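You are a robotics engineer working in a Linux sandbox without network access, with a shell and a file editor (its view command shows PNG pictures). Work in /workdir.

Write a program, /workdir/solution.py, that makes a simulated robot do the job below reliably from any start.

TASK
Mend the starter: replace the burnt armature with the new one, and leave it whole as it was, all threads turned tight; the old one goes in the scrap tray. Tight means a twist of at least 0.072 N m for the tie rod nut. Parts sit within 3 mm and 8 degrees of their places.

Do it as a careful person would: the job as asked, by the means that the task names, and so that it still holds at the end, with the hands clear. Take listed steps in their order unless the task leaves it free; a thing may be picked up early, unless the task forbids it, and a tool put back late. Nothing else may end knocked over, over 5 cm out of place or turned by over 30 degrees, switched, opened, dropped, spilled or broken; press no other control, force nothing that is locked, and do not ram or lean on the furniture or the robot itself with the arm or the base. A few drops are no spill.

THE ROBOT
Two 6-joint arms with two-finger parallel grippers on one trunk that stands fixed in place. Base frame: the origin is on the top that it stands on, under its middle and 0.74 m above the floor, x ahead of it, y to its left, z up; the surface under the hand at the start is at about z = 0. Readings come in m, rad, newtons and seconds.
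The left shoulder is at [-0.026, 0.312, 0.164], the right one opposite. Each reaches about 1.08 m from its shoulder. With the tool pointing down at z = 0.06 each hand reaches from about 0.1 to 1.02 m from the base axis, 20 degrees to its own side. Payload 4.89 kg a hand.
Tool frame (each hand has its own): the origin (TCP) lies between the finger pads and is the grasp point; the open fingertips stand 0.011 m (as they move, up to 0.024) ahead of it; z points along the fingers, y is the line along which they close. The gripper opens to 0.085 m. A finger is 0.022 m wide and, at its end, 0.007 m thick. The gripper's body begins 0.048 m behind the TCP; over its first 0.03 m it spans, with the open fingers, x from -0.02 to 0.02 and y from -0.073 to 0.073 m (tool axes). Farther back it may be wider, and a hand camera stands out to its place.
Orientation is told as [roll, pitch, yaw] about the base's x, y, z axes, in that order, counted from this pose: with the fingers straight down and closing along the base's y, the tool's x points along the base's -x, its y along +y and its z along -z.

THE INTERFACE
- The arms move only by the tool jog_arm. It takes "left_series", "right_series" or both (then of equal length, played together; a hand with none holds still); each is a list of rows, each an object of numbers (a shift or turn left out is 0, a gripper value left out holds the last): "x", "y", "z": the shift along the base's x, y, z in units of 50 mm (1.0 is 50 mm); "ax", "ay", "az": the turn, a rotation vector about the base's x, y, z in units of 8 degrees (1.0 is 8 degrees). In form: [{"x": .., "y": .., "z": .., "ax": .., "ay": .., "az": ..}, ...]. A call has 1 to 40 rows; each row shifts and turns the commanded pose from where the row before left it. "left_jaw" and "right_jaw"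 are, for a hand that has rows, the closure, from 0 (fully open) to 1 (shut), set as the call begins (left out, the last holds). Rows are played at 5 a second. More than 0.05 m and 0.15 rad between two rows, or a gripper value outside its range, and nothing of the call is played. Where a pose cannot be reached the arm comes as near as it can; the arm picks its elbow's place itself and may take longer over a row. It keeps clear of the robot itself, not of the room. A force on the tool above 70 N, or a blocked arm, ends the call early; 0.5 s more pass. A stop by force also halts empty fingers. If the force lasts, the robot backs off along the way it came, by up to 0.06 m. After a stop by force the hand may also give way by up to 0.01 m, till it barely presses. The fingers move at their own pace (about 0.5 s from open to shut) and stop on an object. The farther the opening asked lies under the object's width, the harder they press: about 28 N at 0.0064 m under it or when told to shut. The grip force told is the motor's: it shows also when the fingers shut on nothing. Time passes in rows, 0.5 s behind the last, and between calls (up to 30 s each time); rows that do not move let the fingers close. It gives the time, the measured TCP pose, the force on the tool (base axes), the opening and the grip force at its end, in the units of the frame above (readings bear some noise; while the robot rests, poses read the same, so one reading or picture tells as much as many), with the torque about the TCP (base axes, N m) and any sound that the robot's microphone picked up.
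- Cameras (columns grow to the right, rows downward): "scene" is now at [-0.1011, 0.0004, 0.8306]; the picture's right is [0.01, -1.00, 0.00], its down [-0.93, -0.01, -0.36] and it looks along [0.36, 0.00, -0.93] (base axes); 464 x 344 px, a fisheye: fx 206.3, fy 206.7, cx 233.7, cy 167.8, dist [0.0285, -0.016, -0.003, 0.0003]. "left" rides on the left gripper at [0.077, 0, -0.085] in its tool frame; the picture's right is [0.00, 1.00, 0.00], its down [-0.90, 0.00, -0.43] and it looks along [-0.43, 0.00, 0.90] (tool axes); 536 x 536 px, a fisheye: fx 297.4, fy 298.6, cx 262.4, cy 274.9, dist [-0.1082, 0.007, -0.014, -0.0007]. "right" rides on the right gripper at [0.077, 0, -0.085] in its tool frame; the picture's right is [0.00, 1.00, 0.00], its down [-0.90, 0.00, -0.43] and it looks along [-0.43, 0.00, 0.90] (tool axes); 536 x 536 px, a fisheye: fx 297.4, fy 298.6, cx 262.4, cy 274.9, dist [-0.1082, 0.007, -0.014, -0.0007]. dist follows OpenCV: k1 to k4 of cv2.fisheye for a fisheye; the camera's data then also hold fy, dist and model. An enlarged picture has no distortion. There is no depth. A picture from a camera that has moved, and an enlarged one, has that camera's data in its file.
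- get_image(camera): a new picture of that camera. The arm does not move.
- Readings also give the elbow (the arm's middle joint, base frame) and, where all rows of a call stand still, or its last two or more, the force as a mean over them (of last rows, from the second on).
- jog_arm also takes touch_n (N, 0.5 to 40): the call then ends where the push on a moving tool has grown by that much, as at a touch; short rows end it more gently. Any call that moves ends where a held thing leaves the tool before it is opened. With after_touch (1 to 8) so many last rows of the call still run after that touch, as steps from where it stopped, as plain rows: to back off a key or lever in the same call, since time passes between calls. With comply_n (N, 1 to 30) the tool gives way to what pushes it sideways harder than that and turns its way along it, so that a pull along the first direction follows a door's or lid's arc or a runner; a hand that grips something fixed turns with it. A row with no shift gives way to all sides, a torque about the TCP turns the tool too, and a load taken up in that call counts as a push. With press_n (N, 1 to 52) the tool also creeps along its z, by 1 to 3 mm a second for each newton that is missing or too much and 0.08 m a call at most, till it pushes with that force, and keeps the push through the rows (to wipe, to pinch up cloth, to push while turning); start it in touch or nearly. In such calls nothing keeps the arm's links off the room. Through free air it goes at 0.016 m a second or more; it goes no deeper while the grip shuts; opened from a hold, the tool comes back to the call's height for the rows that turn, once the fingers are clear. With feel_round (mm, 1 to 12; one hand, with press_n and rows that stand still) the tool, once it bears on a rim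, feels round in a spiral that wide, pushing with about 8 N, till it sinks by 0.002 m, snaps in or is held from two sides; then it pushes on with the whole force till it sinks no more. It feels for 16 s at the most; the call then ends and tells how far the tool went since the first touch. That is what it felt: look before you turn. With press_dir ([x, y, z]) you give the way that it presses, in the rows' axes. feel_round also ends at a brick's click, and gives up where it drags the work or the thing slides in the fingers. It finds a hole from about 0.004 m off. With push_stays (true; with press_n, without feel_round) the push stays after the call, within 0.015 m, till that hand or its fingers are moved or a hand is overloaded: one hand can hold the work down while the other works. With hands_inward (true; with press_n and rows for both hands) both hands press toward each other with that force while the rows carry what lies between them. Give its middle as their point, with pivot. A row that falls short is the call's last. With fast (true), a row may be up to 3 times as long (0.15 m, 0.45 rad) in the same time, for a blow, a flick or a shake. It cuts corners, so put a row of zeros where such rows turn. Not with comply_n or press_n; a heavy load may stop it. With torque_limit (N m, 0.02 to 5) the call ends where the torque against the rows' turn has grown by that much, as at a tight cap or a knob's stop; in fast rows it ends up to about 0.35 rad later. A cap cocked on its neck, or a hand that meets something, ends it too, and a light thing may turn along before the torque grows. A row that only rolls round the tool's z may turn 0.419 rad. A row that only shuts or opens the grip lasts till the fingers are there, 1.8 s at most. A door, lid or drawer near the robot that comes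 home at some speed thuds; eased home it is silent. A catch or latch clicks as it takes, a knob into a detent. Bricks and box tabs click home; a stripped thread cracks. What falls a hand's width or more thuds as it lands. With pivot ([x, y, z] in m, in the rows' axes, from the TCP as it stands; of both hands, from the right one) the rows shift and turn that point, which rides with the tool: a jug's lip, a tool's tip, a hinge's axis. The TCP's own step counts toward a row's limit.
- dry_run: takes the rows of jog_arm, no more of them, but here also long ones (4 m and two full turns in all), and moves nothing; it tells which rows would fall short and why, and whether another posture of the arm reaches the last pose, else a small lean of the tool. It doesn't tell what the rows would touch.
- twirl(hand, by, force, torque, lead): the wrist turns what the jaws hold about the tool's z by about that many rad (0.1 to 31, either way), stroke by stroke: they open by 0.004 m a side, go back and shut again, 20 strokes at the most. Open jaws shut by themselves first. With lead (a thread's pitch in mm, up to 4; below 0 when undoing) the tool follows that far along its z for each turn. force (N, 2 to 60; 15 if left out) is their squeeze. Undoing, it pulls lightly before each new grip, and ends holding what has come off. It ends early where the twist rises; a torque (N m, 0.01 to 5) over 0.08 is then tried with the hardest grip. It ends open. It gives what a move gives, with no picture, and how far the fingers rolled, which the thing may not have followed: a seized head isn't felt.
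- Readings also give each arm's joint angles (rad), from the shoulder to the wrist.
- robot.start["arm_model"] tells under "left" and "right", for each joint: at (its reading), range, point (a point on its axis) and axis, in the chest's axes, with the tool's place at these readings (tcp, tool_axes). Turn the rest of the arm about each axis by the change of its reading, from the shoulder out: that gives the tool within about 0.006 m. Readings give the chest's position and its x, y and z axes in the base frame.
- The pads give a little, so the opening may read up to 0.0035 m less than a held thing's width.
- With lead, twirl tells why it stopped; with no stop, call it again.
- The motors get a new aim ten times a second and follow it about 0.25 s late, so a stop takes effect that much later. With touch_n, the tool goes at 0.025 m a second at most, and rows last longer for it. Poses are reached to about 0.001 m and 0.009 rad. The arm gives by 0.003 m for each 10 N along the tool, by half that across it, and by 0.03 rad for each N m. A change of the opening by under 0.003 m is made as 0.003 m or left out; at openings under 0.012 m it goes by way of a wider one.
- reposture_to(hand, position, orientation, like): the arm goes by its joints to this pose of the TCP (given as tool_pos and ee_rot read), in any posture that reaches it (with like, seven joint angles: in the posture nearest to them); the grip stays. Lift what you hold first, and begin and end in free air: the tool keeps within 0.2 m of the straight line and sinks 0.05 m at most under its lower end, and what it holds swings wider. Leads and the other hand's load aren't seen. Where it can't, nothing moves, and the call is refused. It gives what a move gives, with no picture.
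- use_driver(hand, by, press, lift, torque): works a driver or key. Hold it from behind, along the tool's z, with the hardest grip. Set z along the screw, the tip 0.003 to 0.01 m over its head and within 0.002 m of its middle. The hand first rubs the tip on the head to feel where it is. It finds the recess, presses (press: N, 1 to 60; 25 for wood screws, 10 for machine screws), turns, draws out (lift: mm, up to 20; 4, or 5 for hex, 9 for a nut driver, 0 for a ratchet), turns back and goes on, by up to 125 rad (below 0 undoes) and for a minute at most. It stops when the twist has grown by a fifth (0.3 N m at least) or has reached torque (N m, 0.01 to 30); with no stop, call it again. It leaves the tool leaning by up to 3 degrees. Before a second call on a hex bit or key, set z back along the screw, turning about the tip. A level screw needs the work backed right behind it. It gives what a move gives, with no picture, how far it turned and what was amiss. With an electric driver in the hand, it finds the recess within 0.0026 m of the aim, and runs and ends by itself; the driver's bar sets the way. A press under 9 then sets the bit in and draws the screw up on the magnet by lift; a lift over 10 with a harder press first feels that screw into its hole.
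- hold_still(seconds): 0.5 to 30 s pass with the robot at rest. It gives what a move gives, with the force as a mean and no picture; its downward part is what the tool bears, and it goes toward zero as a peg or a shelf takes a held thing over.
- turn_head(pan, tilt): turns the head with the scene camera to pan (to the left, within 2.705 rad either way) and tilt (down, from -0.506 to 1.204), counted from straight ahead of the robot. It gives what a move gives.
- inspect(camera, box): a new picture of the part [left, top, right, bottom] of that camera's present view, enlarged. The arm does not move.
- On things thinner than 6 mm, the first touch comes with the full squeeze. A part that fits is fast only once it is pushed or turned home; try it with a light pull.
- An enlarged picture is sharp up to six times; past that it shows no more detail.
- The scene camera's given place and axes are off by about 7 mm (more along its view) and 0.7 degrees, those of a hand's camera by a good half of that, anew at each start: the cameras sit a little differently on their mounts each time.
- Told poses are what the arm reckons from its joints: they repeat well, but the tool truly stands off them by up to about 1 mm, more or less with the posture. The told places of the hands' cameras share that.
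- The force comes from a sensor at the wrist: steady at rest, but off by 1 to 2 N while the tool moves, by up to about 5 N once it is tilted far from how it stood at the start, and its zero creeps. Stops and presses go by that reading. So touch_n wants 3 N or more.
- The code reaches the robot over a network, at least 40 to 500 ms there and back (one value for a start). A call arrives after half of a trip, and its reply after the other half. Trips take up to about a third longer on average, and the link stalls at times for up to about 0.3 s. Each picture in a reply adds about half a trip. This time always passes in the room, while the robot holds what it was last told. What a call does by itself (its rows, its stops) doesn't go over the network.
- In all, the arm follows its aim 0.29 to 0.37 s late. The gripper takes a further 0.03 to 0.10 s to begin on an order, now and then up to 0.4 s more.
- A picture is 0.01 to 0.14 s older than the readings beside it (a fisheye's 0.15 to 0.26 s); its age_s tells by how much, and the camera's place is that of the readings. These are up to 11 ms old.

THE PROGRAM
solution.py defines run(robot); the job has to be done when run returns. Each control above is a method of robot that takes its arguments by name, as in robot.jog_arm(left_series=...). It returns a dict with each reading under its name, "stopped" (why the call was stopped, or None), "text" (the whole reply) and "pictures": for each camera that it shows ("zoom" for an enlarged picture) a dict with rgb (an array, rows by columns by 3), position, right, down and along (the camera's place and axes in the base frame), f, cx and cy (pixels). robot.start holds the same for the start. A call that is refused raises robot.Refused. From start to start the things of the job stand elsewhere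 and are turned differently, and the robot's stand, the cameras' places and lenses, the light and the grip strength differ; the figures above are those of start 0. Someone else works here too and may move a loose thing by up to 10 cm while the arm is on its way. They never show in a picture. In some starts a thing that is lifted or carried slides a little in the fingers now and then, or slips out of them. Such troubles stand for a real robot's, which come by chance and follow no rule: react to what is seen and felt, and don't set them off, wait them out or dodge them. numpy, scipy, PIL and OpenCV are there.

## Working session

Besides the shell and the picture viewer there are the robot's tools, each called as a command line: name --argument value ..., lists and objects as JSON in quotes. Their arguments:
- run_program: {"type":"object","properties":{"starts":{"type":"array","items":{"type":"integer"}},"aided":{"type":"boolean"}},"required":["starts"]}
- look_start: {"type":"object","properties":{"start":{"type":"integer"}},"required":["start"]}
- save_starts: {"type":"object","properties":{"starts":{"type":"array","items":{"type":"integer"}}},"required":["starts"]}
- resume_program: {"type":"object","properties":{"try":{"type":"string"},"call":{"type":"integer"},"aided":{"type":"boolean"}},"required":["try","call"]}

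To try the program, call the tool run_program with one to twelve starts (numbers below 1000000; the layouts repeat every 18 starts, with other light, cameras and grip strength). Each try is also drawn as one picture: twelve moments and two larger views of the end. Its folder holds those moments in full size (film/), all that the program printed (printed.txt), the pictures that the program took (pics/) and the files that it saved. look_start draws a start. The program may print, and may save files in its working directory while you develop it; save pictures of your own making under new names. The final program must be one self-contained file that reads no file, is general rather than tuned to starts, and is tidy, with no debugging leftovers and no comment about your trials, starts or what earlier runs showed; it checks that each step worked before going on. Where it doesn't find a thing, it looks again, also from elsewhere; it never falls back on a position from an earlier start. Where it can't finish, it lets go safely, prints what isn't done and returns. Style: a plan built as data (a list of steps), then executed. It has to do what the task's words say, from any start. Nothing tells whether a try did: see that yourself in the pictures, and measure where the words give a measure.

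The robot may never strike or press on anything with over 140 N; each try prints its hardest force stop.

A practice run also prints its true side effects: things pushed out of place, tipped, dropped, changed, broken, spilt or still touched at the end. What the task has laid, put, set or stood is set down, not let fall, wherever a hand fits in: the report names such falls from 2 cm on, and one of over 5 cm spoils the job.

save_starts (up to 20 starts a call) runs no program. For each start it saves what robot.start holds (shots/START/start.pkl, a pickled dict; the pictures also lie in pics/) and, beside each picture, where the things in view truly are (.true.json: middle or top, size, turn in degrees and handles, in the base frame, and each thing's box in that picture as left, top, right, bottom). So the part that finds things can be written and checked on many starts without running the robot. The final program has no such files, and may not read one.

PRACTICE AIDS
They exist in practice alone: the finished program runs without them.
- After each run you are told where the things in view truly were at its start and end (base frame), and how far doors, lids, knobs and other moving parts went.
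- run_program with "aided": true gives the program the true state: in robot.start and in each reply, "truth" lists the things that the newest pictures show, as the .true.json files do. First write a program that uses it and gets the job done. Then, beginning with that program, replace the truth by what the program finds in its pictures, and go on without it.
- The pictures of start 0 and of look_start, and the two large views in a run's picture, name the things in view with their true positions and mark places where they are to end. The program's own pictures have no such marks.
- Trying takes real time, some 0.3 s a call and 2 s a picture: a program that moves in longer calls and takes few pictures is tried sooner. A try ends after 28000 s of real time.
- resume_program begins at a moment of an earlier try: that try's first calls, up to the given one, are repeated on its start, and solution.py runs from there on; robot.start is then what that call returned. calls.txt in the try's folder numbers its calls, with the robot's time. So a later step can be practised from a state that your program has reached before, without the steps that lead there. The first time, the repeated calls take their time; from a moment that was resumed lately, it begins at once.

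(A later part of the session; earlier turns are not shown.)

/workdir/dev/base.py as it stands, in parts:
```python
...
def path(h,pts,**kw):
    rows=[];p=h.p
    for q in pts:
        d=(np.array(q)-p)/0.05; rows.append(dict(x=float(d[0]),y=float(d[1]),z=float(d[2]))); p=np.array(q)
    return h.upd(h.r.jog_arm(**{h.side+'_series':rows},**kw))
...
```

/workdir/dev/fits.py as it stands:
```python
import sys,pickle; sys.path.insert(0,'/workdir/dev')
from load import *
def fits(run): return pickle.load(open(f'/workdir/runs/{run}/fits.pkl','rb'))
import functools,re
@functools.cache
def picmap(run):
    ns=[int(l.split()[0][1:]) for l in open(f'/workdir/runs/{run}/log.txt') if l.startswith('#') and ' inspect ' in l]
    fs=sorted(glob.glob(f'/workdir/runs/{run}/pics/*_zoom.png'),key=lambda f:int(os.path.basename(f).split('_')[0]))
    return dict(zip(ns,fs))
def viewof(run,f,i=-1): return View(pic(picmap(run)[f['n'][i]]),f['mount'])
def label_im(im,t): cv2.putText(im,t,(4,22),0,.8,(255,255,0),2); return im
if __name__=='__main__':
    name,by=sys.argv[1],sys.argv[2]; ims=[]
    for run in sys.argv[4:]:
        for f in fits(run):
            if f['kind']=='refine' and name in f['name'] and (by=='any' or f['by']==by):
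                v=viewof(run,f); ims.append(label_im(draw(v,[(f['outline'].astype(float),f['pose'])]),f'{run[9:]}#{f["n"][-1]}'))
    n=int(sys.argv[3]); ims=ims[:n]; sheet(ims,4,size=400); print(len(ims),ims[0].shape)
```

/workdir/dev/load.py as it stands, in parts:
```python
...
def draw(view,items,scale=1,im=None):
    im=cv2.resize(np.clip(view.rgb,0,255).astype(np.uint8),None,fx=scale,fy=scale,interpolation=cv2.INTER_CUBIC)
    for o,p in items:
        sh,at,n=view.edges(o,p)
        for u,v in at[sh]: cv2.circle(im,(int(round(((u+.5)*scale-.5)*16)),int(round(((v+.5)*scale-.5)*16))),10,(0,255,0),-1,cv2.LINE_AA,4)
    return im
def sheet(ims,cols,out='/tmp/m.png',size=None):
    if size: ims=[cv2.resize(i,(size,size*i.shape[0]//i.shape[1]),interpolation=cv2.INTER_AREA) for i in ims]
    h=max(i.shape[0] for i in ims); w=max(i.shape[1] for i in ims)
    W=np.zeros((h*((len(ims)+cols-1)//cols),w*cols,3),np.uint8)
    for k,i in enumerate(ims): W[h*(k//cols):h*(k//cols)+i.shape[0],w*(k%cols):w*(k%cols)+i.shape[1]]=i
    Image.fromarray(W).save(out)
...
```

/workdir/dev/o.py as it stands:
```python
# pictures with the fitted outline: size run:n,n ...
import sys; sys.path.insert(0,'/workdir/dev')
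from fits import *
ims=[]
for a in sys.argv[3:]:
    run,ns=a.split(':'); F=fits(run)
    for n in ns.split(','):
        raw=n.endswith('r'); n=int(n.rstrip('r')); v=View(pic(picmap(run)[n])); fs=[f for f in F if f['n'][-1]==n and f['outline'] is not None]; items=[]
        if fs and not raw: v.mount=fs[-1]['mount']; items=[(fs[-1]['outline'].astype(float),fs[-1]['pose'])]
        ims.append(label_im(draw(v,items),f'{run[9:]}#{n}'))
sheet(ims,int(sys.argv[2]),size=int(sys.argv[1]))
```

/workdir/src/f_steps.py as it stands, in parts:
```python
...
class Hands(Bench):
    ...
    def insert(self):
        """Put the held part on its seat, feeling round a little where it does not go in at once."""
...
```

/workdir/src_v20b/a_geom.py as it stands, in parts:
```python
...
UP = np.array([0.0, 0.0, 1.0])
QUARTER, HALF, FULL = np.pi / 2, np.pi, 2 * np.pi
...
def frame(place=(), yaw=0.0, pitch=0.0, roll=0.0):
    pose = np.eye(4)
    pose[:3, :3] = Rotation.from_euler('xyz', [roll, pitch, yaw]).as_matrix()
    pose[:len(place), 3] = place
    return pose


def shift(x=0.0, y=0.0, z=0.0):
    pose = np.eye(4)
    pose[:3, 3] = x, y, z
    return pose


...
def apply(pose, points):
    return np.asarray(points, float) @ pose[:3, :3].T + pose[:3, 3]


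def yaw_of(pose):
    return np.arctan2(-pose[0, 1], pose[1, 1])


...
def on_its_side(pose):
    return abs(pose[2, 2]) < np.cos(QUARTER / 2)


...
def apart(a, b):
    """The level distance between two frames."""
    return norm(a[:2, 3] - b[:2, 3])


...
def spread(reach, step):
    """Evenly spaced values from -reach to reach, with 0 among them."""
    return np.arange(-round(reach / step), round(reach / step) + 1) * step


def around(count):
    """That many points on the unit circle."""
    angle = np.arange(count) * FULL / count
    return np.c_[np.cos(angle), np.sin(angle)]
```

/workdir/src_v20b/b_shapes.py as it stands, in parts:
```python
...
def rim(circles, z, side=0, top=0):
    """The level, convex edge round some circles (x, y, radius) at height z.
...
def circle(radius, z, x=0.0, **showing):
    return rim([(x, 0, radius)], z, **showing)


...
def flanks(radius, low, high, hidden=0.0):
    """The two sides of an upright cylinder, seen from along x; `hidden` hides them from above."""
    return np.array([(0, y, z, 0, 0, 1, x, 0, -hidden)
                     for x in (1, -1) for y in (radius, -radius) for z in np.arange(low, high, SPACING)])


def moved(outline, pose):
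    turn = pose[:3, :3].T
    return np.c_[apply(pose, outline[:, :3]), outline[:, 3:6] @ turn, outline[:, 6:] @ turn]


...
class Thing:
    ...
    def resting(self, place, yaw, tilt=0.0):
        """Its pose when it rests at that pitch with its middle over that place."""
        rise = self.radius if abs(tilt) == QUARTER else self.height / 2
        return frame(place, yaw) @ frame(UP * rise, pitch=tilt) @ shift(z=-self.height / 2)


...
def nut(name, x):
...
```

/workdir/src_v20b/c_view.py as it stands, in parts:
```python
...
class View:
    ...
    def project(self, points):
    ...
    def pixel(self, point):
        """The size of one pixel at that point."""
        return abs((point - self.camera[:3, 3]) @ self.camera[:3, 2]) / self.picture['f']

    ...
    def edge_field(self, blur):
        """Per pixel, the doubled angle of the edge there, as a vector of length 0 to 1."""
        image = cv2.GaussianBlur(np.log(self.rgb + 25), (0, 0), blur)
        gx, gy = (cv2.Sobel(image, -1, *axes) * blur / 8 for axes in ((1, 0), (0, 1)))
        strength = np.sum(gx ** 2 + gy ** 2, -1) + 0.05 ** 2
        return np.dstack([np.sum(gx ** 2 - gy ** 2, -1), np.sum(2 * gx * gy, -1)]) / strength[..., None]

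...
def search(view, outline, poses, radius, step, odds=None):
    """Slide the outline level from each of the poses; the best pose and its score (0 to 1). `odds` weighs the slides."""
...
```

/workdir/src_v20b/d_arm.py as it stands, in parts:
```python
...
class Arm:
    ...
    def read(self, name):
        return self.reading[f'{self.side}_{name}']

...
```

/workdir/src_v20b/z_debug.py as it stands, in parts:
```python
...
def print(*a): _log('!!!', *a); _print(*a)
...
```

```bash
cd /workdir; for s in 0 3 7 12 13 5; do echo "== $s"; grep "PROBE" runs/026_start$s/log.txt | cut -c1-120; done; python3 dev/brief.py 026_start7 'cover' | cut -c1-900;  python3 dev/brief.py 026_start5 'cover' | cut -c1-500; grep "TRUE" runs/026_start7/log.txt | grep -o "end cover[^;]*" | awk '!s[$0]++' | tail -12; echo; grep "TRUE" runs/026_start5/log.txt | grep -o "end cover[^;]*" | awk '!s[$0]++' | tail -12
```

```text
== 0
PROBE {'brush plate': 1, 'end cover': 1, 'first nut': 0}
PROBE trouble the left arm was stopped: stopped in row 14 (left hand): the held thing left the tool; the commanded pose 
PROBE result brush plate [224.8 33.4 15.0 y62.6 l180.0]
== 3
PROBE {'brush plate': 1, 'end cover': 1, 'first nut': 0}
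PROBE trouble nothing bears the end cover
PROBE result brush plate [224.5 32.6 12.0 y90.5 l180.0]
== 7
PROBE {'brush plate': 1, 'end cover': 1, 'first nut': 0}
PROBE result end cover [286.7 -30.0 24.0 y167.3 l180.0]
PROBE trouble the left arm has no room to take the brush plate
== 12
PROBE {'brush plate': 1, 'end cover': 1, 'first nut': 0}
PROBE result end cover [256.2 32.7 24.0 y-107.8 l180.0]
PROBE trouble the left arm has no room to take the brush plate
== 13
PROBE {'brush plate': 1, 'end cover': 0, 'first nut': 1}
PROBE result first nut [243.1 -224.8 8.0 y84.9 l90.0]
PROBE result brush plate [284.5 35.8 15.0 y-79.7 l180.0]
== 5
PROBE {'brush plate': 1, 'end cover': 1, 'first nut': 0}
PROBE result end cover [316.4 -200.7 27.0 y-48.6 l180.0]
PROBE trouble the fingers met something on their way to the brush plate
026_start7 
remove [end cover] G(l0 w58.0) T(240 -34 y38 l0 z0) REL(z28 l0) e200(239 -34 0 y-142 l0) 
upset [end cover] e203(239 -34 0 y-142 l0) e208(240 -34 0 y-142 l0) G(l45 w58.0) T(236 -37 y-161 l100 z-2) REL(z55 l55) T(288 -30 y169 l176 z-3) e231(287 -30 24 y167 l180) PROBE result end cover 
fit [end cover] e411(286 -30 24 y167 l180) e414(286 -30 24 y167 l180) e417(286 -30 24 y167 l180) e422(286 -30 27 y167 l180) G(l45 w58.0) T(276 -22 y168 l90 z-6) !left arm was stopped: stopped in row
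   T(75 -180 y104 l90 z154) !left arm finds no bare spot for 
   T(35 -186 y143 l90 z154) !left arm finds no bare spot for 
   T(35 -186 y143 l90 z169) !left arm finds no bare spot for 
   T(35 -186 y143 l90 z184) !left arm finds no bare spot for 
   T(35 -186 y143 l90 z199) !left arm finds no bare spot for 
   T(35 -186 y143 l90 z214) !left arm finds no bare spot for 
   T(35 -186 y143 l90 z229) !left arm finds no bare spot for 
   T(248 -16 y167 l90 z-9) REL(z25 l45) T(225 -11 y169 l90 z-21) !fit end cover; run_down first nut; withd
  
026_start5 
remove [end cover] G(l0 w58.1) T(291 -168 y115 l0 z0) REL(z30 l2) T(290 -168 y115 l0 z0) e195(290 -167 0 y-65 l0) 
upset [end cover] e198(290 -167 0 y-65 l0) e203(288 -167 0 y-65 l0) G(l55 w58.1) T(286 -162 y-61 l100 z-1) REL(z61 l45) T(316 -200 y-49 l170 z-6) e221(316 -201 27 y-49 l180) PROBE result end cover 
fit [end cover] e405(315 -197 27 y-48 l180) e409(315 -198 27 y-46 l180) e413(315 -198 27 y-47 l180) e418(314 -198 27 y-44 l180) G(l45 w57.5) T(313 -196 y-147 l89 z-2) REL(z59 l55) T(350 -156 y-137 l90 z-21) e443(440 -229 10 y-118 l0) e451(442 -158 -3 y-34 l0) e459(440 -220 7 y-61 l0) e467(440 -156 10 y-118 l0) e479(378 -395 30 y-51 l180) e487(440 -217 7 y-61 l0) e498(439 -159 -3 y-59 l0) e510(440 -228 7 y-119 l0) e518(440 -148 3 y-121 l0) e526(439 -230 0 y-122 l0) e534(440 -220 10 y-62 l0) !end 
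   e551(440 -228 10 y-118 l0) e562(439 -169 3 y-60 l0) e570(447 -224 3 y-122 l0) e578(440 -148 3 y-121 l0) e586(439 -228 10 y-118 l0) e598(440 -228 10 y-118 l0) e606(440 -229 6 y-120 l0) e614(440 -161 3 y-60 l0) e626(447 -224 3 y-121 l0) e634(440 -159 10 y-118 l0) e642(439 -230 0 y-122 l0) !end cover is no longer there
   e663(440 -230 3 y-121 l0) e671(440 -208 6 y-120 l0) e679(440 -160 0 y-59 l0) e687(446 -224 3 y-123 l0) e695(429 -151 24 y-156 l180) e703(439 -230 -3 y-122 l0) e711(324 -378 24 y-166 l180) e719(440 -209 6 y-120 l0) e727(440 -229 10 y-118 l0) e735(449 -230 24 y158 l180) e743(439 -229 10 y-118 l0) e751(440 -220 4 y-61 l0) e759(439 -159 0 y-57 l0) e767(439 -228 7 y-119 l0) e775(439 -220 7 y-61 l0) !end cover is no longer there
   e792(450 -231 24 y151 l180) e800(429 -230 24 y157 l180) e808(440 -228 10 y-118 l0) e816(440 -228 7 y-119 l0) e824(439 -159 -3 y-56 l0) e832(439 -228 10 y-118 l0) e840(440 -220 7 y-62 l0) e848(440 -228 10 y-118 l0) e856(440 -228 10 y-118 l0) e864(439 -160 0 y-58 l0) e876(447 -223 3 y-124 l0) e884(440 -151 3 y-121 l0) e892(439 -228 10 y-118 l0) !end cover is no longer there
   e923(447 -223 3 y-123 l0) e931(440 -159 7 y-119 l0) e939(439 -228 10 y-118 l0) e947(440 -228 10 y-118 l0) e955(440 -228 10 y-119 l0) e966(439 -229 3 y-121 l0) e974(439 -161 0 y-59 l0) e982(440 -229 6 y-120 l0) e994(439 -228 9 y-118 l0) !end cover is no longer there
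   e1025(440 -220 10 y-62 l0) e1033(440 -158 3 y-55 l0) e1041(439 -229 7 y-119 l0) e1049(440 -229 7 y-119 l0) e1057(440 -229 7 y-119 l0) e1068(440 -229 9 y-118 l0) e1080(447 -223 3 y-125 l0) e1088(439 -158 3 y-121 l0) e1096(439 -223 10 y-62 l0) !end cover is no longer there
   e1123(440 -159 -3 y-60 l0) e1131(440 -228 6 y-119 l0) e1139(439 -149 3 y-121 l0) e1147(439 -228 9 y-118 l0) e1155(440 -220 6 y-61 l0) e1163(440 -228 9 y-118 l0) e1171(440 -229 9 y-119 l0) e1179(440 -160 -3 y-59 l0) e1191(440 -228 10 y-118 l0) e1203(439 -228 7 y-119 l0) e1211(322 -379 24 y-163 l180) !end cover is no longer there
   e1238(440 -228 9 y-118 l0) e1246(440 -157 3 y-60 l0) e1254(438 -223 10 y-62 l0) e1262(440 -228 7 y-119 l0) e1270(439 -223 10 y-62 l0) e1281(440 -160 -3 y-59 l0) e1293(444 -223 -3 y-123 l0) e1301(439 -147 3 y-121 l0) e1309(439 -228 7 y-119 l0) e1317(440 -229 7 y-119 l0) !end cover is no longer there
   !fit end cover; run_down first nut; withd
  
end cover [0.035, -0.186] y143.0 l90 z0.184
end cover [0.035, -0.186] y143.0 l90 z0.199
end cover [0.035, -0.186] y143.0 l90 z0.214
end cover [0.035, -0.186] y143.0 l90 z0.229
end cover [0.035, -0.186] y143.0 l90 z0.244
end cover [0.248, -0.016] y167.0 l90 z0.191
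end cover [0.248, -0.015] y167.0 l90 z0.152
end cover [0.248, -0.016] y167.0 l90 z0.111
end cover [0.248, -0.016] y167.0 l90 z0.072
end cover [0.248, -0.016] y167.0 l90 z0.031
end cover [0.248, -0.016] y167.0 l90 z-0.009
end cover [0.225, -0.011] y169.0 l90 z-0.021

end cover [0.29, -0.168] y115.0 l0 z0.0
end cover [0.29, -0.169] y114.0 l0 z0.0
end cover [0.29, -0.169] y114.0 l0 z0.066
end cover [0.286, -0.162] y-61.0 l100 z0.031
end cover [0.286, -0.162] y-61.0 l100 z-0.001
end cover [0.316, -0.2] y-49.0 l170 z-0.006
end cover [0.317, -0.2] y-48.0 l171 z-0.005
end cover [0.317, -0.2] y-48.0 l171 z0.063
end cover [0.312, -0.196] y-147.0 l89 z0.031
end cover [0.313, -0.196] y-147.0 l89 z-0.002
end cover [0.317, -0.19] y-133.0 l90 z-0.006
end cover [0.35, -0.156] y-137.0 l90 z-0.021
```

```bash
cd /workdir; python3 dev/brief.py 026_start13 'run_down' | cut -c1-700; python3 dev/brief.py 026_start3 'cover' | cut -c1-500;  python3 dev/brief.py 026_start0 'upset' | cut -c1-500
```

```text
026_start13 
run_down [first nut] e550(243 -225 8 y85 l90) e558(246 -211 8 y-102 l90) e566(315 -287 0 y115 l0) e574(246 -211 8 y-106 l90) e582(396 -184 -0 y45 l0) e590(315 -183 0 y115 l0) e602(242 -225 8 y84 l90) e606(246 -225 8 y80 l90) e614(248 -212 8 y-101 l90) e622(246 -213 8 y-97 l90) e630(315 -287 0 y86 l0) e638(396 -184 0 y45 l0) e646(315 -183 0 y115 l0) e654(10 -361 8 y-59 l90) e662(242 -226 8 y79 l90) e666(246 -225 8 y79 l90) e674(246 -225 8 y82 l90) e682(316 -287 0 y110 l0) e690(315 -183 0 y70 l0) e698(395 -183 -0 y50 l0) e706(225 80 8 y91 l90) e718(246 -211 8 y-107 l90) !first nut is no longer there
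   e736(247 -211 8 y-98 l90) e744(315 -287 0 y59 l0) e752(316 -183 0 y49 l0) e760(395 -183 0 y49 l0) e768(223 79 8 y93 l90) e780(246 -225 8 y79 l90) e788(395 -183 0 y27 l0) e796(396 -183 0 y29 l0) e804(408 -96 8 y1 l90) e812(395 -287 0 y29 l0) e820(473 -93 8 y180 l90) e828(444 -91 8 y-87 l90) e836(316 -183 0 y59 l0) e844(315 -287 0 y29 l0) e849(394 -286 0 y36 l0) !fingers met something on their way t
   e860(395 -287 0 y29 l0) e868(395 -287 0 y16 l0) e876(395 -183 0 y46 l0) e884(329 -265 0 y36 l0) e892(401 -300 8 y81 l90) e900(315 -182 0 y56 l0) e908(248 -212 8 y-101 l90) e916(440 -427 8 y6 l90) e924(395 -287 0 y22 l0) e932(395 -286 0 y29 l0) e940(395 -183 0 y49 l0) e948(328 -264 0 y29 l0) e956(396 -288 0 y102 l0) e964(395 -287 0 y-154 l0) e972(314 -287 0 y49 l0) e980(440 -427 8 y5 l90) e985(394 -184 0 y21 l0) !fingers met something on their way t
   e997(395 -183 0 y49 l0) e1005(396 -182 -0 y51 l0) e1013(408 -97 8 y5 l90) e1021(395 -287 0 y21 l0) e1033(316 -183 0 y51 l0) e1041(315 -287 0 y31 l0) e1049(292 -208 8 y24 l90) e1057(396 -182 0 y49 l0) e1065(396 -183 -0 y39 l0) e1073(408 -96 8 y1 l90) e1081(248 -212 8 y-102 l90) e1089(472 -96 8 y179 l90) e1097(315 -183 0 y49 l0) e1105(246 -225 8 y81 l90) e1113(395 -287 0 y79 l0) !first nut is no longer there
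   e1130(246 -225 8 y81 l90) e1138(315 -287 0 y71 l0) e1146(316 -182 0 y111 l0) e1154(396 -183 0 y111 l0) e1162(245 -211 8 y-107 l90) e1174(243 -225 8 y78 l90) e1178(246 -225 8 y82 l90) e1186(243 -225 8 y86 l90) e1194(315 -287 0 y91 l0) e1202(316 -183 0 y121 l0) e1210(395 -183 0 y31 l0) e1218(224 80 8 y93 l90) e1230(248 -212 8 y-97 l90) e1234(246 -225 8 y82 l90) e1242(248 -212 8 y-101 l90) e1250(315 -287 -0 y95 l0) e1258(316 -183 -0 y55 l0) e1266(395 -183 0 y115 l0) e1274(242 -225 8 y80 l90) e1282(9 -362 8 y-54 l90) e1290(246 -225 8 y79 l90) !first nut is no longer there
   e1308(246 -225 8 y81 l90) e1316(315 -287 0 y92 l0) e1324(243 -225 8 y85 l90) e1332(395 -183 0 y52 l0) e1340(315 -183 0 y112 l0) e1352(243 -225 8 y86 l90) e1356(246 -225 8 y81 l90) e1364(243 -225 8 y85 l90) e1372(315 -287 -0 y111 l0) e1380(316 -183 -0 y101 l0) e1388(396 -183 0 y51 l0) e1396(246 -211 8 y-109 l90) e1408(243 -225 8 y85 l90) e1412(243 -225 8 y86 l90) e1420(243 -225 8 y85 l90) e1428(315 -287 0 y111 l0) e1436(316 -182 0 y61 l0) e1444(396 -183 0 y51 l0) e1452(244 -219 0 y121 l0) e1464(242 -225 8 y79 l90) e1470(241 -226 8 y86 l90) G(l45 w13.6) T(242 -214 y-71 l3 z6) REL(z24 l45) T(242 -215 y-74 l0 z0) e1490(242 -215 0 y-54 l0) e1498(242 -215 0 y-54 l0) e1503(242 -215 0 y-75 l0) G(
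026_start3 
remove [end cover] G(l0 w58.0) T(132 -202 y-70 l0 z0) REL(z30 l0) e203(133 -202 0 y109 l0) 
upset [end cover] e206(133 -202 0 y109 l0) e212(132 -202 0 y110 l0) G(l45 w58.0) T(133 -206 y108 l101 z2) PROBE trouble nothing  T(131 -197 y-71 l0 z0) REL(z27 l44) 
fit [end cover] e617(131 -198 -3 y108 l0) e625(131 -198 -3 y109 l0) e630(131 -198 0 y109 l0) G(l0 w58.0) T(305 -235 y-90 l0 z133) REL(z144 l0)
026_start0 
upset [first nut] 
upset [end cover] e212(287 -71 0 y-140 l0) e217(287 -71 0 y-140 l0) G(l45 w58.1) T(353 0 y-164 l178 z-2) PROBE trouble the left T(353 -1 y-167 l180 z0) 
upset [brush plate] e284(216 26 0 y40 l0) e289(216 26 0 y40 l0) G(l55 w55.6) T(209 22 y39 l105 z0) REL(z36 l50) T(223 34 y39 l180 z0) e309(225 33 15 y63 l180) PROBE result brush pla
```

```bash
cd /workdir; sed -n '/^#550 /,/^#608 /p' runs/026_start13/log.txt | grep "search\|refine\|inspect\|!!!" | awk '/inspect/{print $1,$3; next} /refine/||/!!!/{print; next} /r8|r2|r1 /{print}' | cut -c1-100 | head -50; grep TRUE runs/026_start13/log.txt | grep -o "tie rod nut \[0.24[^;]*" | awk '!s[$0]++' | head -4; python3 dev/o.py 400 4 026_start13:550r,550,558,606r,606,566r,1470r,1470
```

```text
#550 picture<look<examine<find
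   search first nut r8 [243.1 -224.8 8.0 y84.9 l90.0] score 0.42 cpu 0.1
   refine first nut [242.8 -224.7 8.0 y85.4 l90.0]  
#554 picture<look<hunt<find
   search first nut r1 [243.6 -217.8 0.0 y74.9 l0.0] score 0.36 cpu 0.0
   search first nut r1 [245.8 -211.9 8.0 y-95.3 l90.0] score 0.42 cpu 0.0
#558 picture<look<examine<find
   search first nut r8 [244.3 -218.8 0.0 y-125.3 l0.0] score 0.35 cpu 0.1
   search first nut r1 [244.3 -218.8 0.0 y-125.3 l0.0] score 0.33 cpu 0.0
   search first nut r8 [245.6 -211.0 8.0 y-102.2 l90.0] score 0.38 cpu 0.1
   search first nut r1 [245.6 -211.0 8.0 y-102.2 l90.0] score 0.34 cpu 0.0
   refine first nut [245.5 -210.9 8.0 y-102.0 l90.0]  
#562 picture<look<hunt<find
   search first nut r1 [317.6 -181.8 0.0 y64.9 l0.0] score 0.45 cpu 0.0
   search first nut r1 [385.8 -170.8 8.0 y-92.4 l90.0] score 0.41 cpu 0.0
   search first nut r1 [315.1 -183.2 0.0 y84.9 l0.0] score 0.46 cpu 0.0
   search first nut r1 [315.1 -288.4 0.0 y94.9 l0.0] score 0.54 cpu 0.0
   search first nut r1 [313.9 -294.6 8.0 y78.5 l90.0] score 0.37 cpu 0.0
#566 picture<look<examine<find
   search first nut r8 [315.1 -286.4 0.0 y114.9 l0.0] score 0.51 cpu 0.1
   search first nut r1 [315.1 -286.4 0.0 y114.9 l0.0] score 0.45 cpu 0.0
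   search first nut r8 [316.7 -299.4 8.0 y85.9 l90.0] score 0.27 cpu 0.1
   refine first nut [315.1 -286.6 0.0 y114.8 l0.0]  
#570 picture<look<hunt<find
   search first nut r1 [238.6 -217.8 0.0 y94.9 l0.0] score 0.32 cpu 0.0
   search first nut r1 [317.6 -181.8 0.0 y104.9 l0.0] score 0.48 cpu 0.0
   search first nut r1 [391.9 -169.8 8.0 y-90.1 l90.0] score 0.43 cpu 0.0
   search first nut r1 [316.8 -180.9 0.0 y84.9 l0.0] score 0.46 cpu 0.0
   search first nut r1 [312.3 -175.9 8.0 y-62.6 l90.0] score 0.34 cpu 0.0
#574 picture<look<examine<find
   search first nut r8 [244.6 -218.8 0.0 y124.9 l0.0] score 0.36 cpu 0.1
   search first nut r1 [244.6 -218.8 0.0 y124.9 l0.0] score 0.34 cpu 0.0
   search first nut r8 [245.9 -211.0 8.0 y-102.2 l90.0] score 0.36 cpu 0.1
   search first nut r1 [245.6 -211.1 8.0 y-106.8 l90.0] score 0.36 cpu 0.0
   refine first nut [245.7 -210.9 8.0 y-106.5 l90.0]  
#578 picture<look<hunt<find
   search first nut r1 [394.9 -181.8 0.0 y64.9 l0.0] score 0.73 cpu 0.0
   search first nut r1 [342.4 -175.2 8.0 y-142.8 l90.0] score 0.36 cpu 0.0
   search first nut r1 [415.1 -98.2 0.0 y64.9 l0.0] score 0.31 cpu 0.0
   search first nut r1 [471.1 -96.9 8.0 y174.2 l90.0] score 0.40 cpu 0.0
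   search first nut r1 [336.1 -179.2 0.0 y84.9 l0.0] score 0.55 cpu 0.0
   search first nut r1 [349.9 -178.2 8.0 y29.8 l90.0] score 0.37 cpu 0.0
   search first nut r1 [312.6 -181.1 0.0 y94.9 l0.0] score 0.46 cpu 0.0
   search first nut r1 [336.1 -303.4 0.0 y64.9 l0.0] score 0.49 cpu 0.0
   search first nut r1 [305.1 -295.8 8.0 y34.4 l90.0] score 0.40 cpu 0.0
   search first nut r1 [395.1 -288.4 0.0 y94.9 l0.0] score 0.53 cpu 0.0
   search first nut r1 [398.2 -297.1 8.0 y64.2 l90.0] score 0.23 cpu 0.0
#582 picture<look<examine<find
   search first nut r8 [394.9 -182.8 -0.0 y44.9 l0.0] score 0.60 cpu 0.0
   search first nut r1 [395.6 -183.5 -0.0 y44.9 l0.0] score 0.53 cpu 0.0
tie rod nut [0.24, -0.214] y-93.0 l1 z0.156
tie rod nut [0.24, -0.214] y-93.0 l0 z0.019
tie rod nut [0.24, -0.214] y-93.0 l0 z0.0
tie rod nut [0.24, -0.214] y-92.0 l0 z0.0
```

View /tmp/m.png

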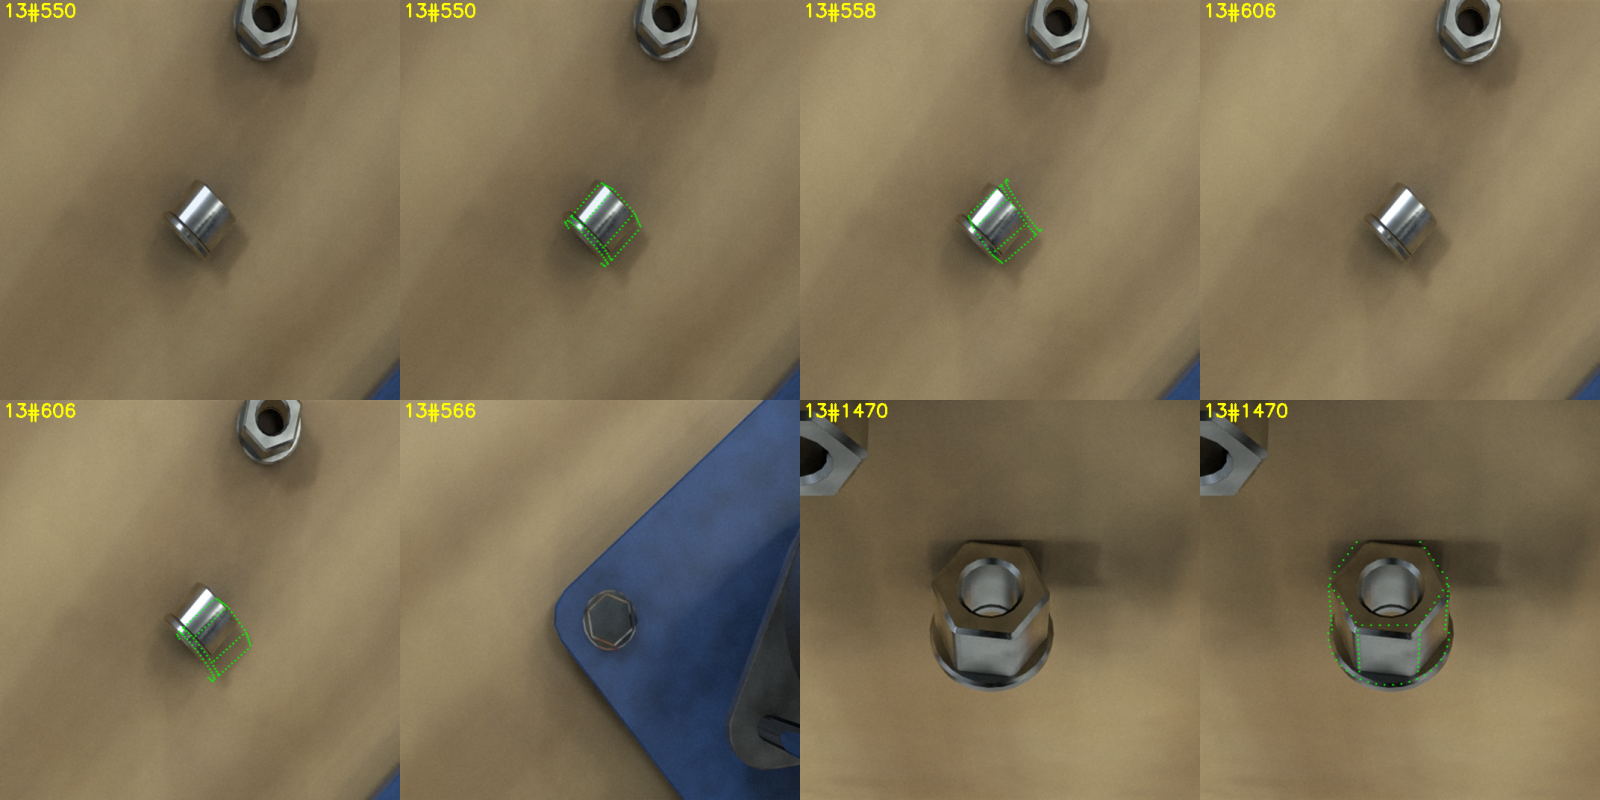

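```bash
cd /workdir; cat > dev/lying.py <<'E'
import sys; sys.path.insert(0,'/workdir/dev')
from fits import *
def cases():
    out=[]
    for d in sorted(glob.glob('/workdir/runs/0*')):
        run=os.path.basename(d)
        if int(run[:3])<16 or not os.path.exists(d+'/fits.pkl'): continue
        F=[f for f in fits(run) if f['kind']=='refine' and 'nut' in f['name']]
        for f in F:
            if on_its_side(f['pose']) and f['by']=='sight': out.append((run,f,[g for g in F if g['by']=='examine' and norm(apply(g['pose'],UP*.006)-apply(f['pose'],UP*.006))<.006]))
    return out
if __name__=='__main__':
    ims=[]
    for run,f,G in cases():
        print(run,f['n'],1e3*f['pose'][:3,3],round(np.degrees(yaw_of(f['pose']))),len(G))
        for i in (0,1):
            v=viewof(run,f,i); im=draw(v,[(nut('a',0).profile,f['pose'])],2); c=(v.project(apply(f['pose'],UP*.006))*2).astype(int); r=int(.016/v.pixel(f['pose'][:3,3])*2)
            im=np.pad(im,((r,r),(r,r),(0,0)))[c[1]:c[1]+2*r,c[0]:c[0]+2*r]; ims.append(label_im(cv2.resize(im,(260,260),interpolation=cv2.INTER_AREA),f'{run[1:3]}/{run[9:]}#{f["n"][i]}'))
    sheet(ims[:24],6)
E
python3 dev/lying.py
```

```text
018_start0 [906, 911] [ 442.05 -103.92   13.93] 92 3
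019_start13 [131, 137] [ 232.92 -225.68    8.  ] 84 1
019_start13 [799, 852] [ 291.56 -134.22    8.  ] 39 7
019_start16 [131, 136] [ 275.86 -171.3     8.  ] 147 1
019_start2 [139, 192] [345.74 -98.88   8.  ] -165 7
019_start2 [794, 799] [ 265.62 -252.07   12.87] 76 6
019_start2 [884, 889] [ 316.98 -102.62    8.  ] -147 7
019_start7 [132, 185] [ 299.48 -104.24    8.  ] 155 2
019_start7 [1206, 1211] [251.35 -65.15   8.  ] -32 4
026_start13 [1412, 1470] [ 241.07 -225.56    8.  ] 86 41
```

View /tmp/m.png

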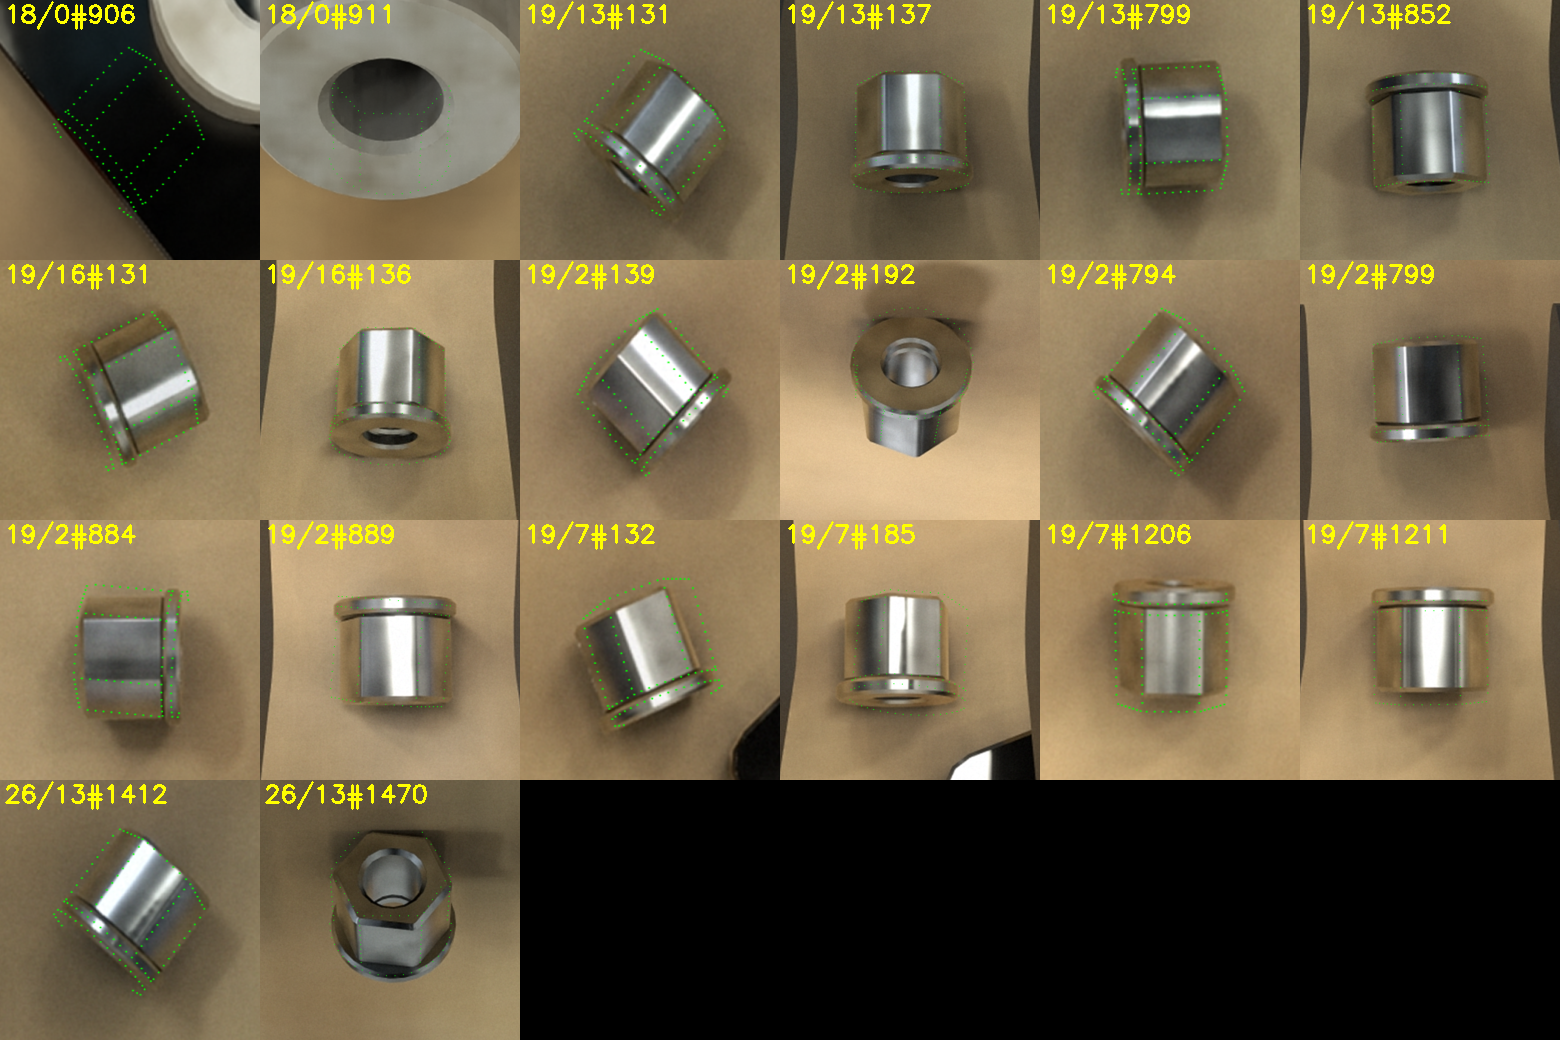

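```bash
cd /workdir; cat > dev/lyfit.py <<'E'
from lying import *
def profile(rf=.0074,za=0,zb=.0012,groove=None,ze=.012,re=.0069,rs=.0069,rt=.0035,xt=-.006,tilt=.14,dx=.0004,hole=None,ta=-5,tb=.1,te=.5,z0=.002):
    corners=[(*c,0) for c in re*around(6)]
    P=[circle(rf,zb,side=1,top=tb),circle(rf,za,side=1,top=ta),moved(rim(corners,ze,side=1,top=te),frame(yaw=QUARTER)),moved(flanks(rt,z0,ze),shift(xt))]
    if rs: P.append(flanks(rs,z0,ze))
    if groove: P.append(moved(rim([(*c,0) for c in .0069*around(6)],groove,side=1,top=.1),frame(yaw=QUARTER)))
    if hole: P+=[circle(hole,.012,top=1),circle(hole,0,top=-1)]
    return moved(np.vstack(P),frame((dx,),pitch=tilt))
N=nut('a',0); D=[]
for run,f,G in cases():
    if run=='018_start0': continue
    mid=apply(f['pose'],UP*.006); ref=N.resting(mid[:2],yaw_of(f['pose']),QUARTER)
    seen=[]
    for g in G:
        v=viewof(run,g)
        if all(abs(v.told-u.told).max()>.1 for u in seen): seen.append(v)
    D+=[(run,v,ref,'top') for v in seen[:3]]+[(run,viewof(run,f,1),ref,'near')]
for _,v,_,_ in D: v.edge_field=functools.cache(v.edge_field)
def best(v,o,ref,yaws,r,dy=0):
    mid=apply(ref,UP*.006)
    return search(v,o,[N.resting(mid[:2]+dy*ref[:2,1],yaw_of(ref)+y,QUARTER) for y in yaws],r,.0007)[1]
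def ev(show=False,**k):
    o=profile(**k); R=[]
    for run,v,ref,kind in D:
        ys=spread(.16,.08)
        R.append((best(v,o,ref,ys,.0016),best(v,o,ref,HALF+ys,.004),max(best(v,o,ref,ys,.0012,d) for d in(.004,-.004))))
    R=np.array(R); m=R[:,0]-R[:,1:].max(1)
    if show: print(np.c_[R,m].T)
    return R[:,0].mean()*.5+np.minimum(m,.15).mean(),R[:,0].mean(),R[:,0].min(),m.mean(),m.min()
if __name__=='__main__':
    print(len(D),''.join(d[3][0] for d in D)); k={}; b=ev(True); print(np.round(b,3))
    opts=dict(hole=[.003,.0034,.0038],groove=[.0016,.002,.0024],rs=[0,.0064,.0066],ze=[.011,.0115],re=[.006,.0065],rf=[.007,.0072],za=[.0003,.0006],zb=[.0009,.0015,.0018],rt=[.0029,.0032],tilt=[.05,.1],ta=[-1,-.3],te=[.1,2,5],tb=[-.3,.5],z0=[.003],dx=[0,.0008])
    for rnd in range(2):
        for name,vals in opts.items():
            for val in vals:
                r=ev(**{**k,name:val})
                if r[0]>b[0]+.002: b=r; k[name]=val; print(name,val,np.round(b,3),flush=True)
    print(k); ev(True,**k)
E
cd dev; time timeout 560 python3 lyfit.py
```

```text
bash: 10035 Killed                     timeout 560 python3 lyfit.py

real	3m11.318s
user	0m31.147s
sys	0m45.999s
```

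```bash
cd /workdir/dev; python3 - <<'E'
s=open('lyfit.py').read()
s=s.replace("for _,v,_,_ in D: v.edge_field=functools.cache(v.edge_field)","for _,v,ref,_ in D: v.edge_field=(lambda F:lambda b:F)(v.edge_field(max(1,.6*.0007/v.pixel(ref[:3,3]))))")
open('lyfit.py','w').write(s)
E
time timeout 560 python3 lyfit.py
```

```text
29 tntttntntttntttntttntnttntttn
[[ 0.52  0.49  0.49  0.46  0.48  0.55  0.53  0.53  0.47  0.41  0.46  0.62  0.49  0.47  0.48  0.45  0.53  0.52  0.52  0.51  0.36  0.38  0.54  0.55  0.57  0.36  0.36  0.38  0.59]
 [ 0.35  0.38  0.35  0.34  0.34  0.32  0.37  0.51  0.43  0.41  0.44  0.36  0.39  0.37  0.36  0.41  0.37  0.36  0.36  0.39  0.36  0.41  0.33  0.36  0.33  0.33  0.32  0.33  0.47]
 [ 0.44  0.42  0.35  0.34  0.32  0.47  0.35  0.26  0.39  0.36  0.38  0.19  0.44  0.42  0.43  0.47  0.35  0.38  0.37  0.43  0.44  0.4   0.4   0.34  0.37  0.36  0.35  0.38  0.22]
 [ 0.08  0.07  0.14  0.11  0.15  0.08  0.16  0.02  0.03 -0.    0.03  0.26  0.04  0.04  0.06 -0.02  0.16  0.14  0.15  0.08 -0.08 -0.02  0.14  0.19  0.2  -0.01  0.01 -0.    0.12]]
[ 0.31  0.48  0.36  0.08 -0.08]
rs 0 [ 0.34  0.5   0.35  0.09 -0.1 ]
rf 0.007 [ 0.35  0.52  0.37  0.1  -0.08]
zb 0.0015 [ 0.36  0.53  0.41  0.1  -0.06]
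tilt 0.05 [ 0.37  0.56  0.47  0.09 -0.02]
ta -1 [ 0.37  0.56  0.46  0.1  -0.05]
ta -0.3 [ 0.37  0.56  0.47  0.1  -0.05]
te 5 [ 0.38  0.57  0.41  0.1  -0.06]
z0 0.003 [ 0.39  0.59  0.45  0.11 -0.06]
hole 0.003 [ 0.4   0.6   0.46  0.11 -0.06]
re 0.006 [ 0.41  0.61  0.46  0.11 -0.06]
zb 0.0018 [ 0.41  0.62  0.49  0.12 -0.03]
{'rs': 0, 'rf': 0.007, 'zb': 0.0018, 'tilt': 0.05, 'ta': -0.3, 'te': 5, 'z0': 0.003, 'hole': 0.003, 're': 0.006}
[[ 0.6   0.66  0.58  0.63  0.6   0.6   0.69  0.49  0.6   0.53  0.58  0.61  0.72  0.7   0.71  0.66  0.62  0.63  0.6   0.64  0.64  0.5   0.56  0.66  0.64  0.6   0.58  0.67  0.61]
 [ 0.39  0.51  0.42  0.42  0.42  0.44  0.43  0.4   0.5   0.52  0.5   0.35  0.46  0.44  0.45  0.54  0.52  0.5   0.46  0.55  0.39  0.44  0.47  0.53  0.43  0.38  0.39  0.4   0.48]
 [ 0.54  0.47  0.48  0.5   0.47  0.45  0.39  0.32  0.54  0.53  0.57  0.36  0.57  0.57  0.56  0.55  0.51  0.5   0.47  0.51  0.59  0.53  0.48  0.44  0.44  0.46  0.48  0.46  0.18]
 [ 0.06  0.15  0.1   0.13  0.12  0.15  0.26  0.1   0.06  0.    0.01  0.25  0.14  0.13  0.15  0.1   0.09  0.13  0.14  0.09  0.05 -0.03  0.08  0.13  0.2   0.14  0.09  0.21  0.13]]
real	0m25.060s
user	0m24.047s
sys	0m0.555s
```

```bash
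cd /workdir/dev; cat > /tmp/t5.py <<'E'
import sys; sys.path.insert(0,'/workdir/dev')
import lyfit
from lyfit import *
for r in (.0055,.006):
  for tilt in (0,.05,.1):
    for sides in (0,1):
        lyfit.profile=lambda:moved(np.vstack([circle(.007,.0018,side=1,top=.1),circle(.007,0,side=1,top=-.3),circle(r,.012,side=1,top=5),moved(flanks(.0035,.003,.012),shift(-.006)),circle(.003,.012,top=1),circle(.003,0,top=-1)]+sides*[flanks(.0066,.003,.012)[::2]]),frame((.0004,),pitch=tilt))
        print(r,tilt,sides,np.round(ev(),3))
E
python3 /tmp/t5.py; cd ..; python3 - <<'E'
import sys; sys.path.insert(0,'/workdir/dev')
from fits import *
F=fits('026_start13'); S=[f for f in F if f['name']=='starter' and f['kind']=='refine'][-1]['pose']
print({tuple(np.round(1e3*abs(apply(inv(S),f['pose'][:3,3])))[:2]) for f in F if f['kind']=='refine' and 'nut' in f['name'] and not on_its_side(f['pose']) and f['pose'][2,3]<.02 and apart(f['pose'],S)<.08})
E
```

```text
0.0055 0 0 [ 0.38  0.6   0.45  0.08 -0.01]
0.0055 0 1 [ 0.36  0.58  0.43  0.07 -0.03]
0.0055 0.05 0 [ 0.42  0.62  0.49  0.12 -0.03]
0.0055 0.05 1 [ 0.41  0.61  0.5   0.11 -0.04]
0.0055 0.1 0 [ 0.4   0.59  0.46  0.12 -0.02]
0.0055 0.1 1 [ 0.38  0.57  0.47  0.1  -0.05]
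0.006 0 0 [ 0.37  0.59  0.44  0.08 -0.  ]
0.006 0 1 [ 0.36  0.58  0.41  0.07 -0.02]
0.006 0.05 0 [ 0.41  0.62  0.49  0.12 -0.03]
0.006 0.05 1 [ 0.41  0.6   0.5   0.12 -0.04]
0.006 0.1 0 [ 0.4   0.59  0.46  0.12 -0.02]
0.006 0.1 1 [ 0.37  0.56  0.47  0.1  -0.07]
{(np.float64(52.0), np.float64(40.0)), (np.float64(53.0), np.float64(40.0)), (np.float64(30.0), np.float64(27.0)), (np.float64(52.0), np.float64(39.0)), (np.float64(53.0), np.float64(39.0)), (np.float64(51.0), np.float64(40.0)), (np.float64(53.0), np.float64(42.0)), (np.float64(51.0), np.float64(39.0)), (np.float64(31.0), np.float64(25.0)), (np.float64(52.0), np.float64(41.0)), (np.float64(53.0), np.float64(41.0)), (np.float64(51.0), np.float64(41.0))}
```

```bash
cd /workdir; for s in 7 12; do awk '/=== STEP remove \[.brush/,/=== STEP scrap/' runs/026_start$s/log.txt | grep -v "search" | grep "refine b\|jaws<release\|DRY\|PROBE\|!!!\|STEP" | cut -c1-175 | uniq -c | awk '{k=substr($0,1,60)} c[k]++<2' | head -22; done
```

```text
      1 === STEP remove ['brush plate']
      1 !!! remove: the left arm was stopped: stopped in row 5 (left hand): the held thing left the tool; the commanded pose is now the measured one
      1    refine brush plate [254.1 -235.0 90.0 y133.2 l0.0]  
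      1    refine brush plate [143.2 -164.1 3.0 y86.6 l0.0]  
      1 === STEP upset ['brush plate']
      1    refine brush plate [143.2 -164.0 3.0 y86.6 l0.0]  
      1 PROBE trouble the left arm has no room to take the brush plate
      1 === STEP scrap ['burnt armature']
      1 === STEP remove ['brush plate']
      1    DRY bare_site left hand would fall short: row 25, 26, 27, 28, 29, 30, 31, 32, 33, 34, 35, 36 (row 25: the arm would meet the robot's body; short
      1    DRY bare_site left hand would fall short: row 19, 20, 21, 22, 23, 24, 25 (row 19: the arm would meet the robot's body; short by 0.026 m and 0.17
      1    DRY bare_site left hand would fall short: row 25, 26, 27, 28, 29, 30, 31, 32, 33, 34, 35, 36 (row 25: the arm would meet the robot's body; short
      1    DRY bare_site left hand would fall short: row 19, 20, 21, 22, 23, 24, 25 (row 19: the arm would meet the robot's body; short by 0.026 m and 0.17
      1 !!! remove: the left arm finds no bare spot for the brush plate
      1 #287 t776 jaws<release<put_down<set_aside jog_arm series=3,ht_jaw=0.182 [384.0 -166.1 25.3 y-71.3 l0.3] F[0.2, 0.5, 0.8] Mz0.0 w0.0701 g0.0
      1    refine brush plate [384.6 -165.1 0.0 y-71.2 l0.0]  
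      1 === STEP upset ['brush plate']
      1    refine brush plate [384.6 -166.2 0.0 y-71.7 l0.0]  
      1 PROBE trouble the left arm has no room to take the brush plate
      1 === STEP scrap ['burnt armature']
```

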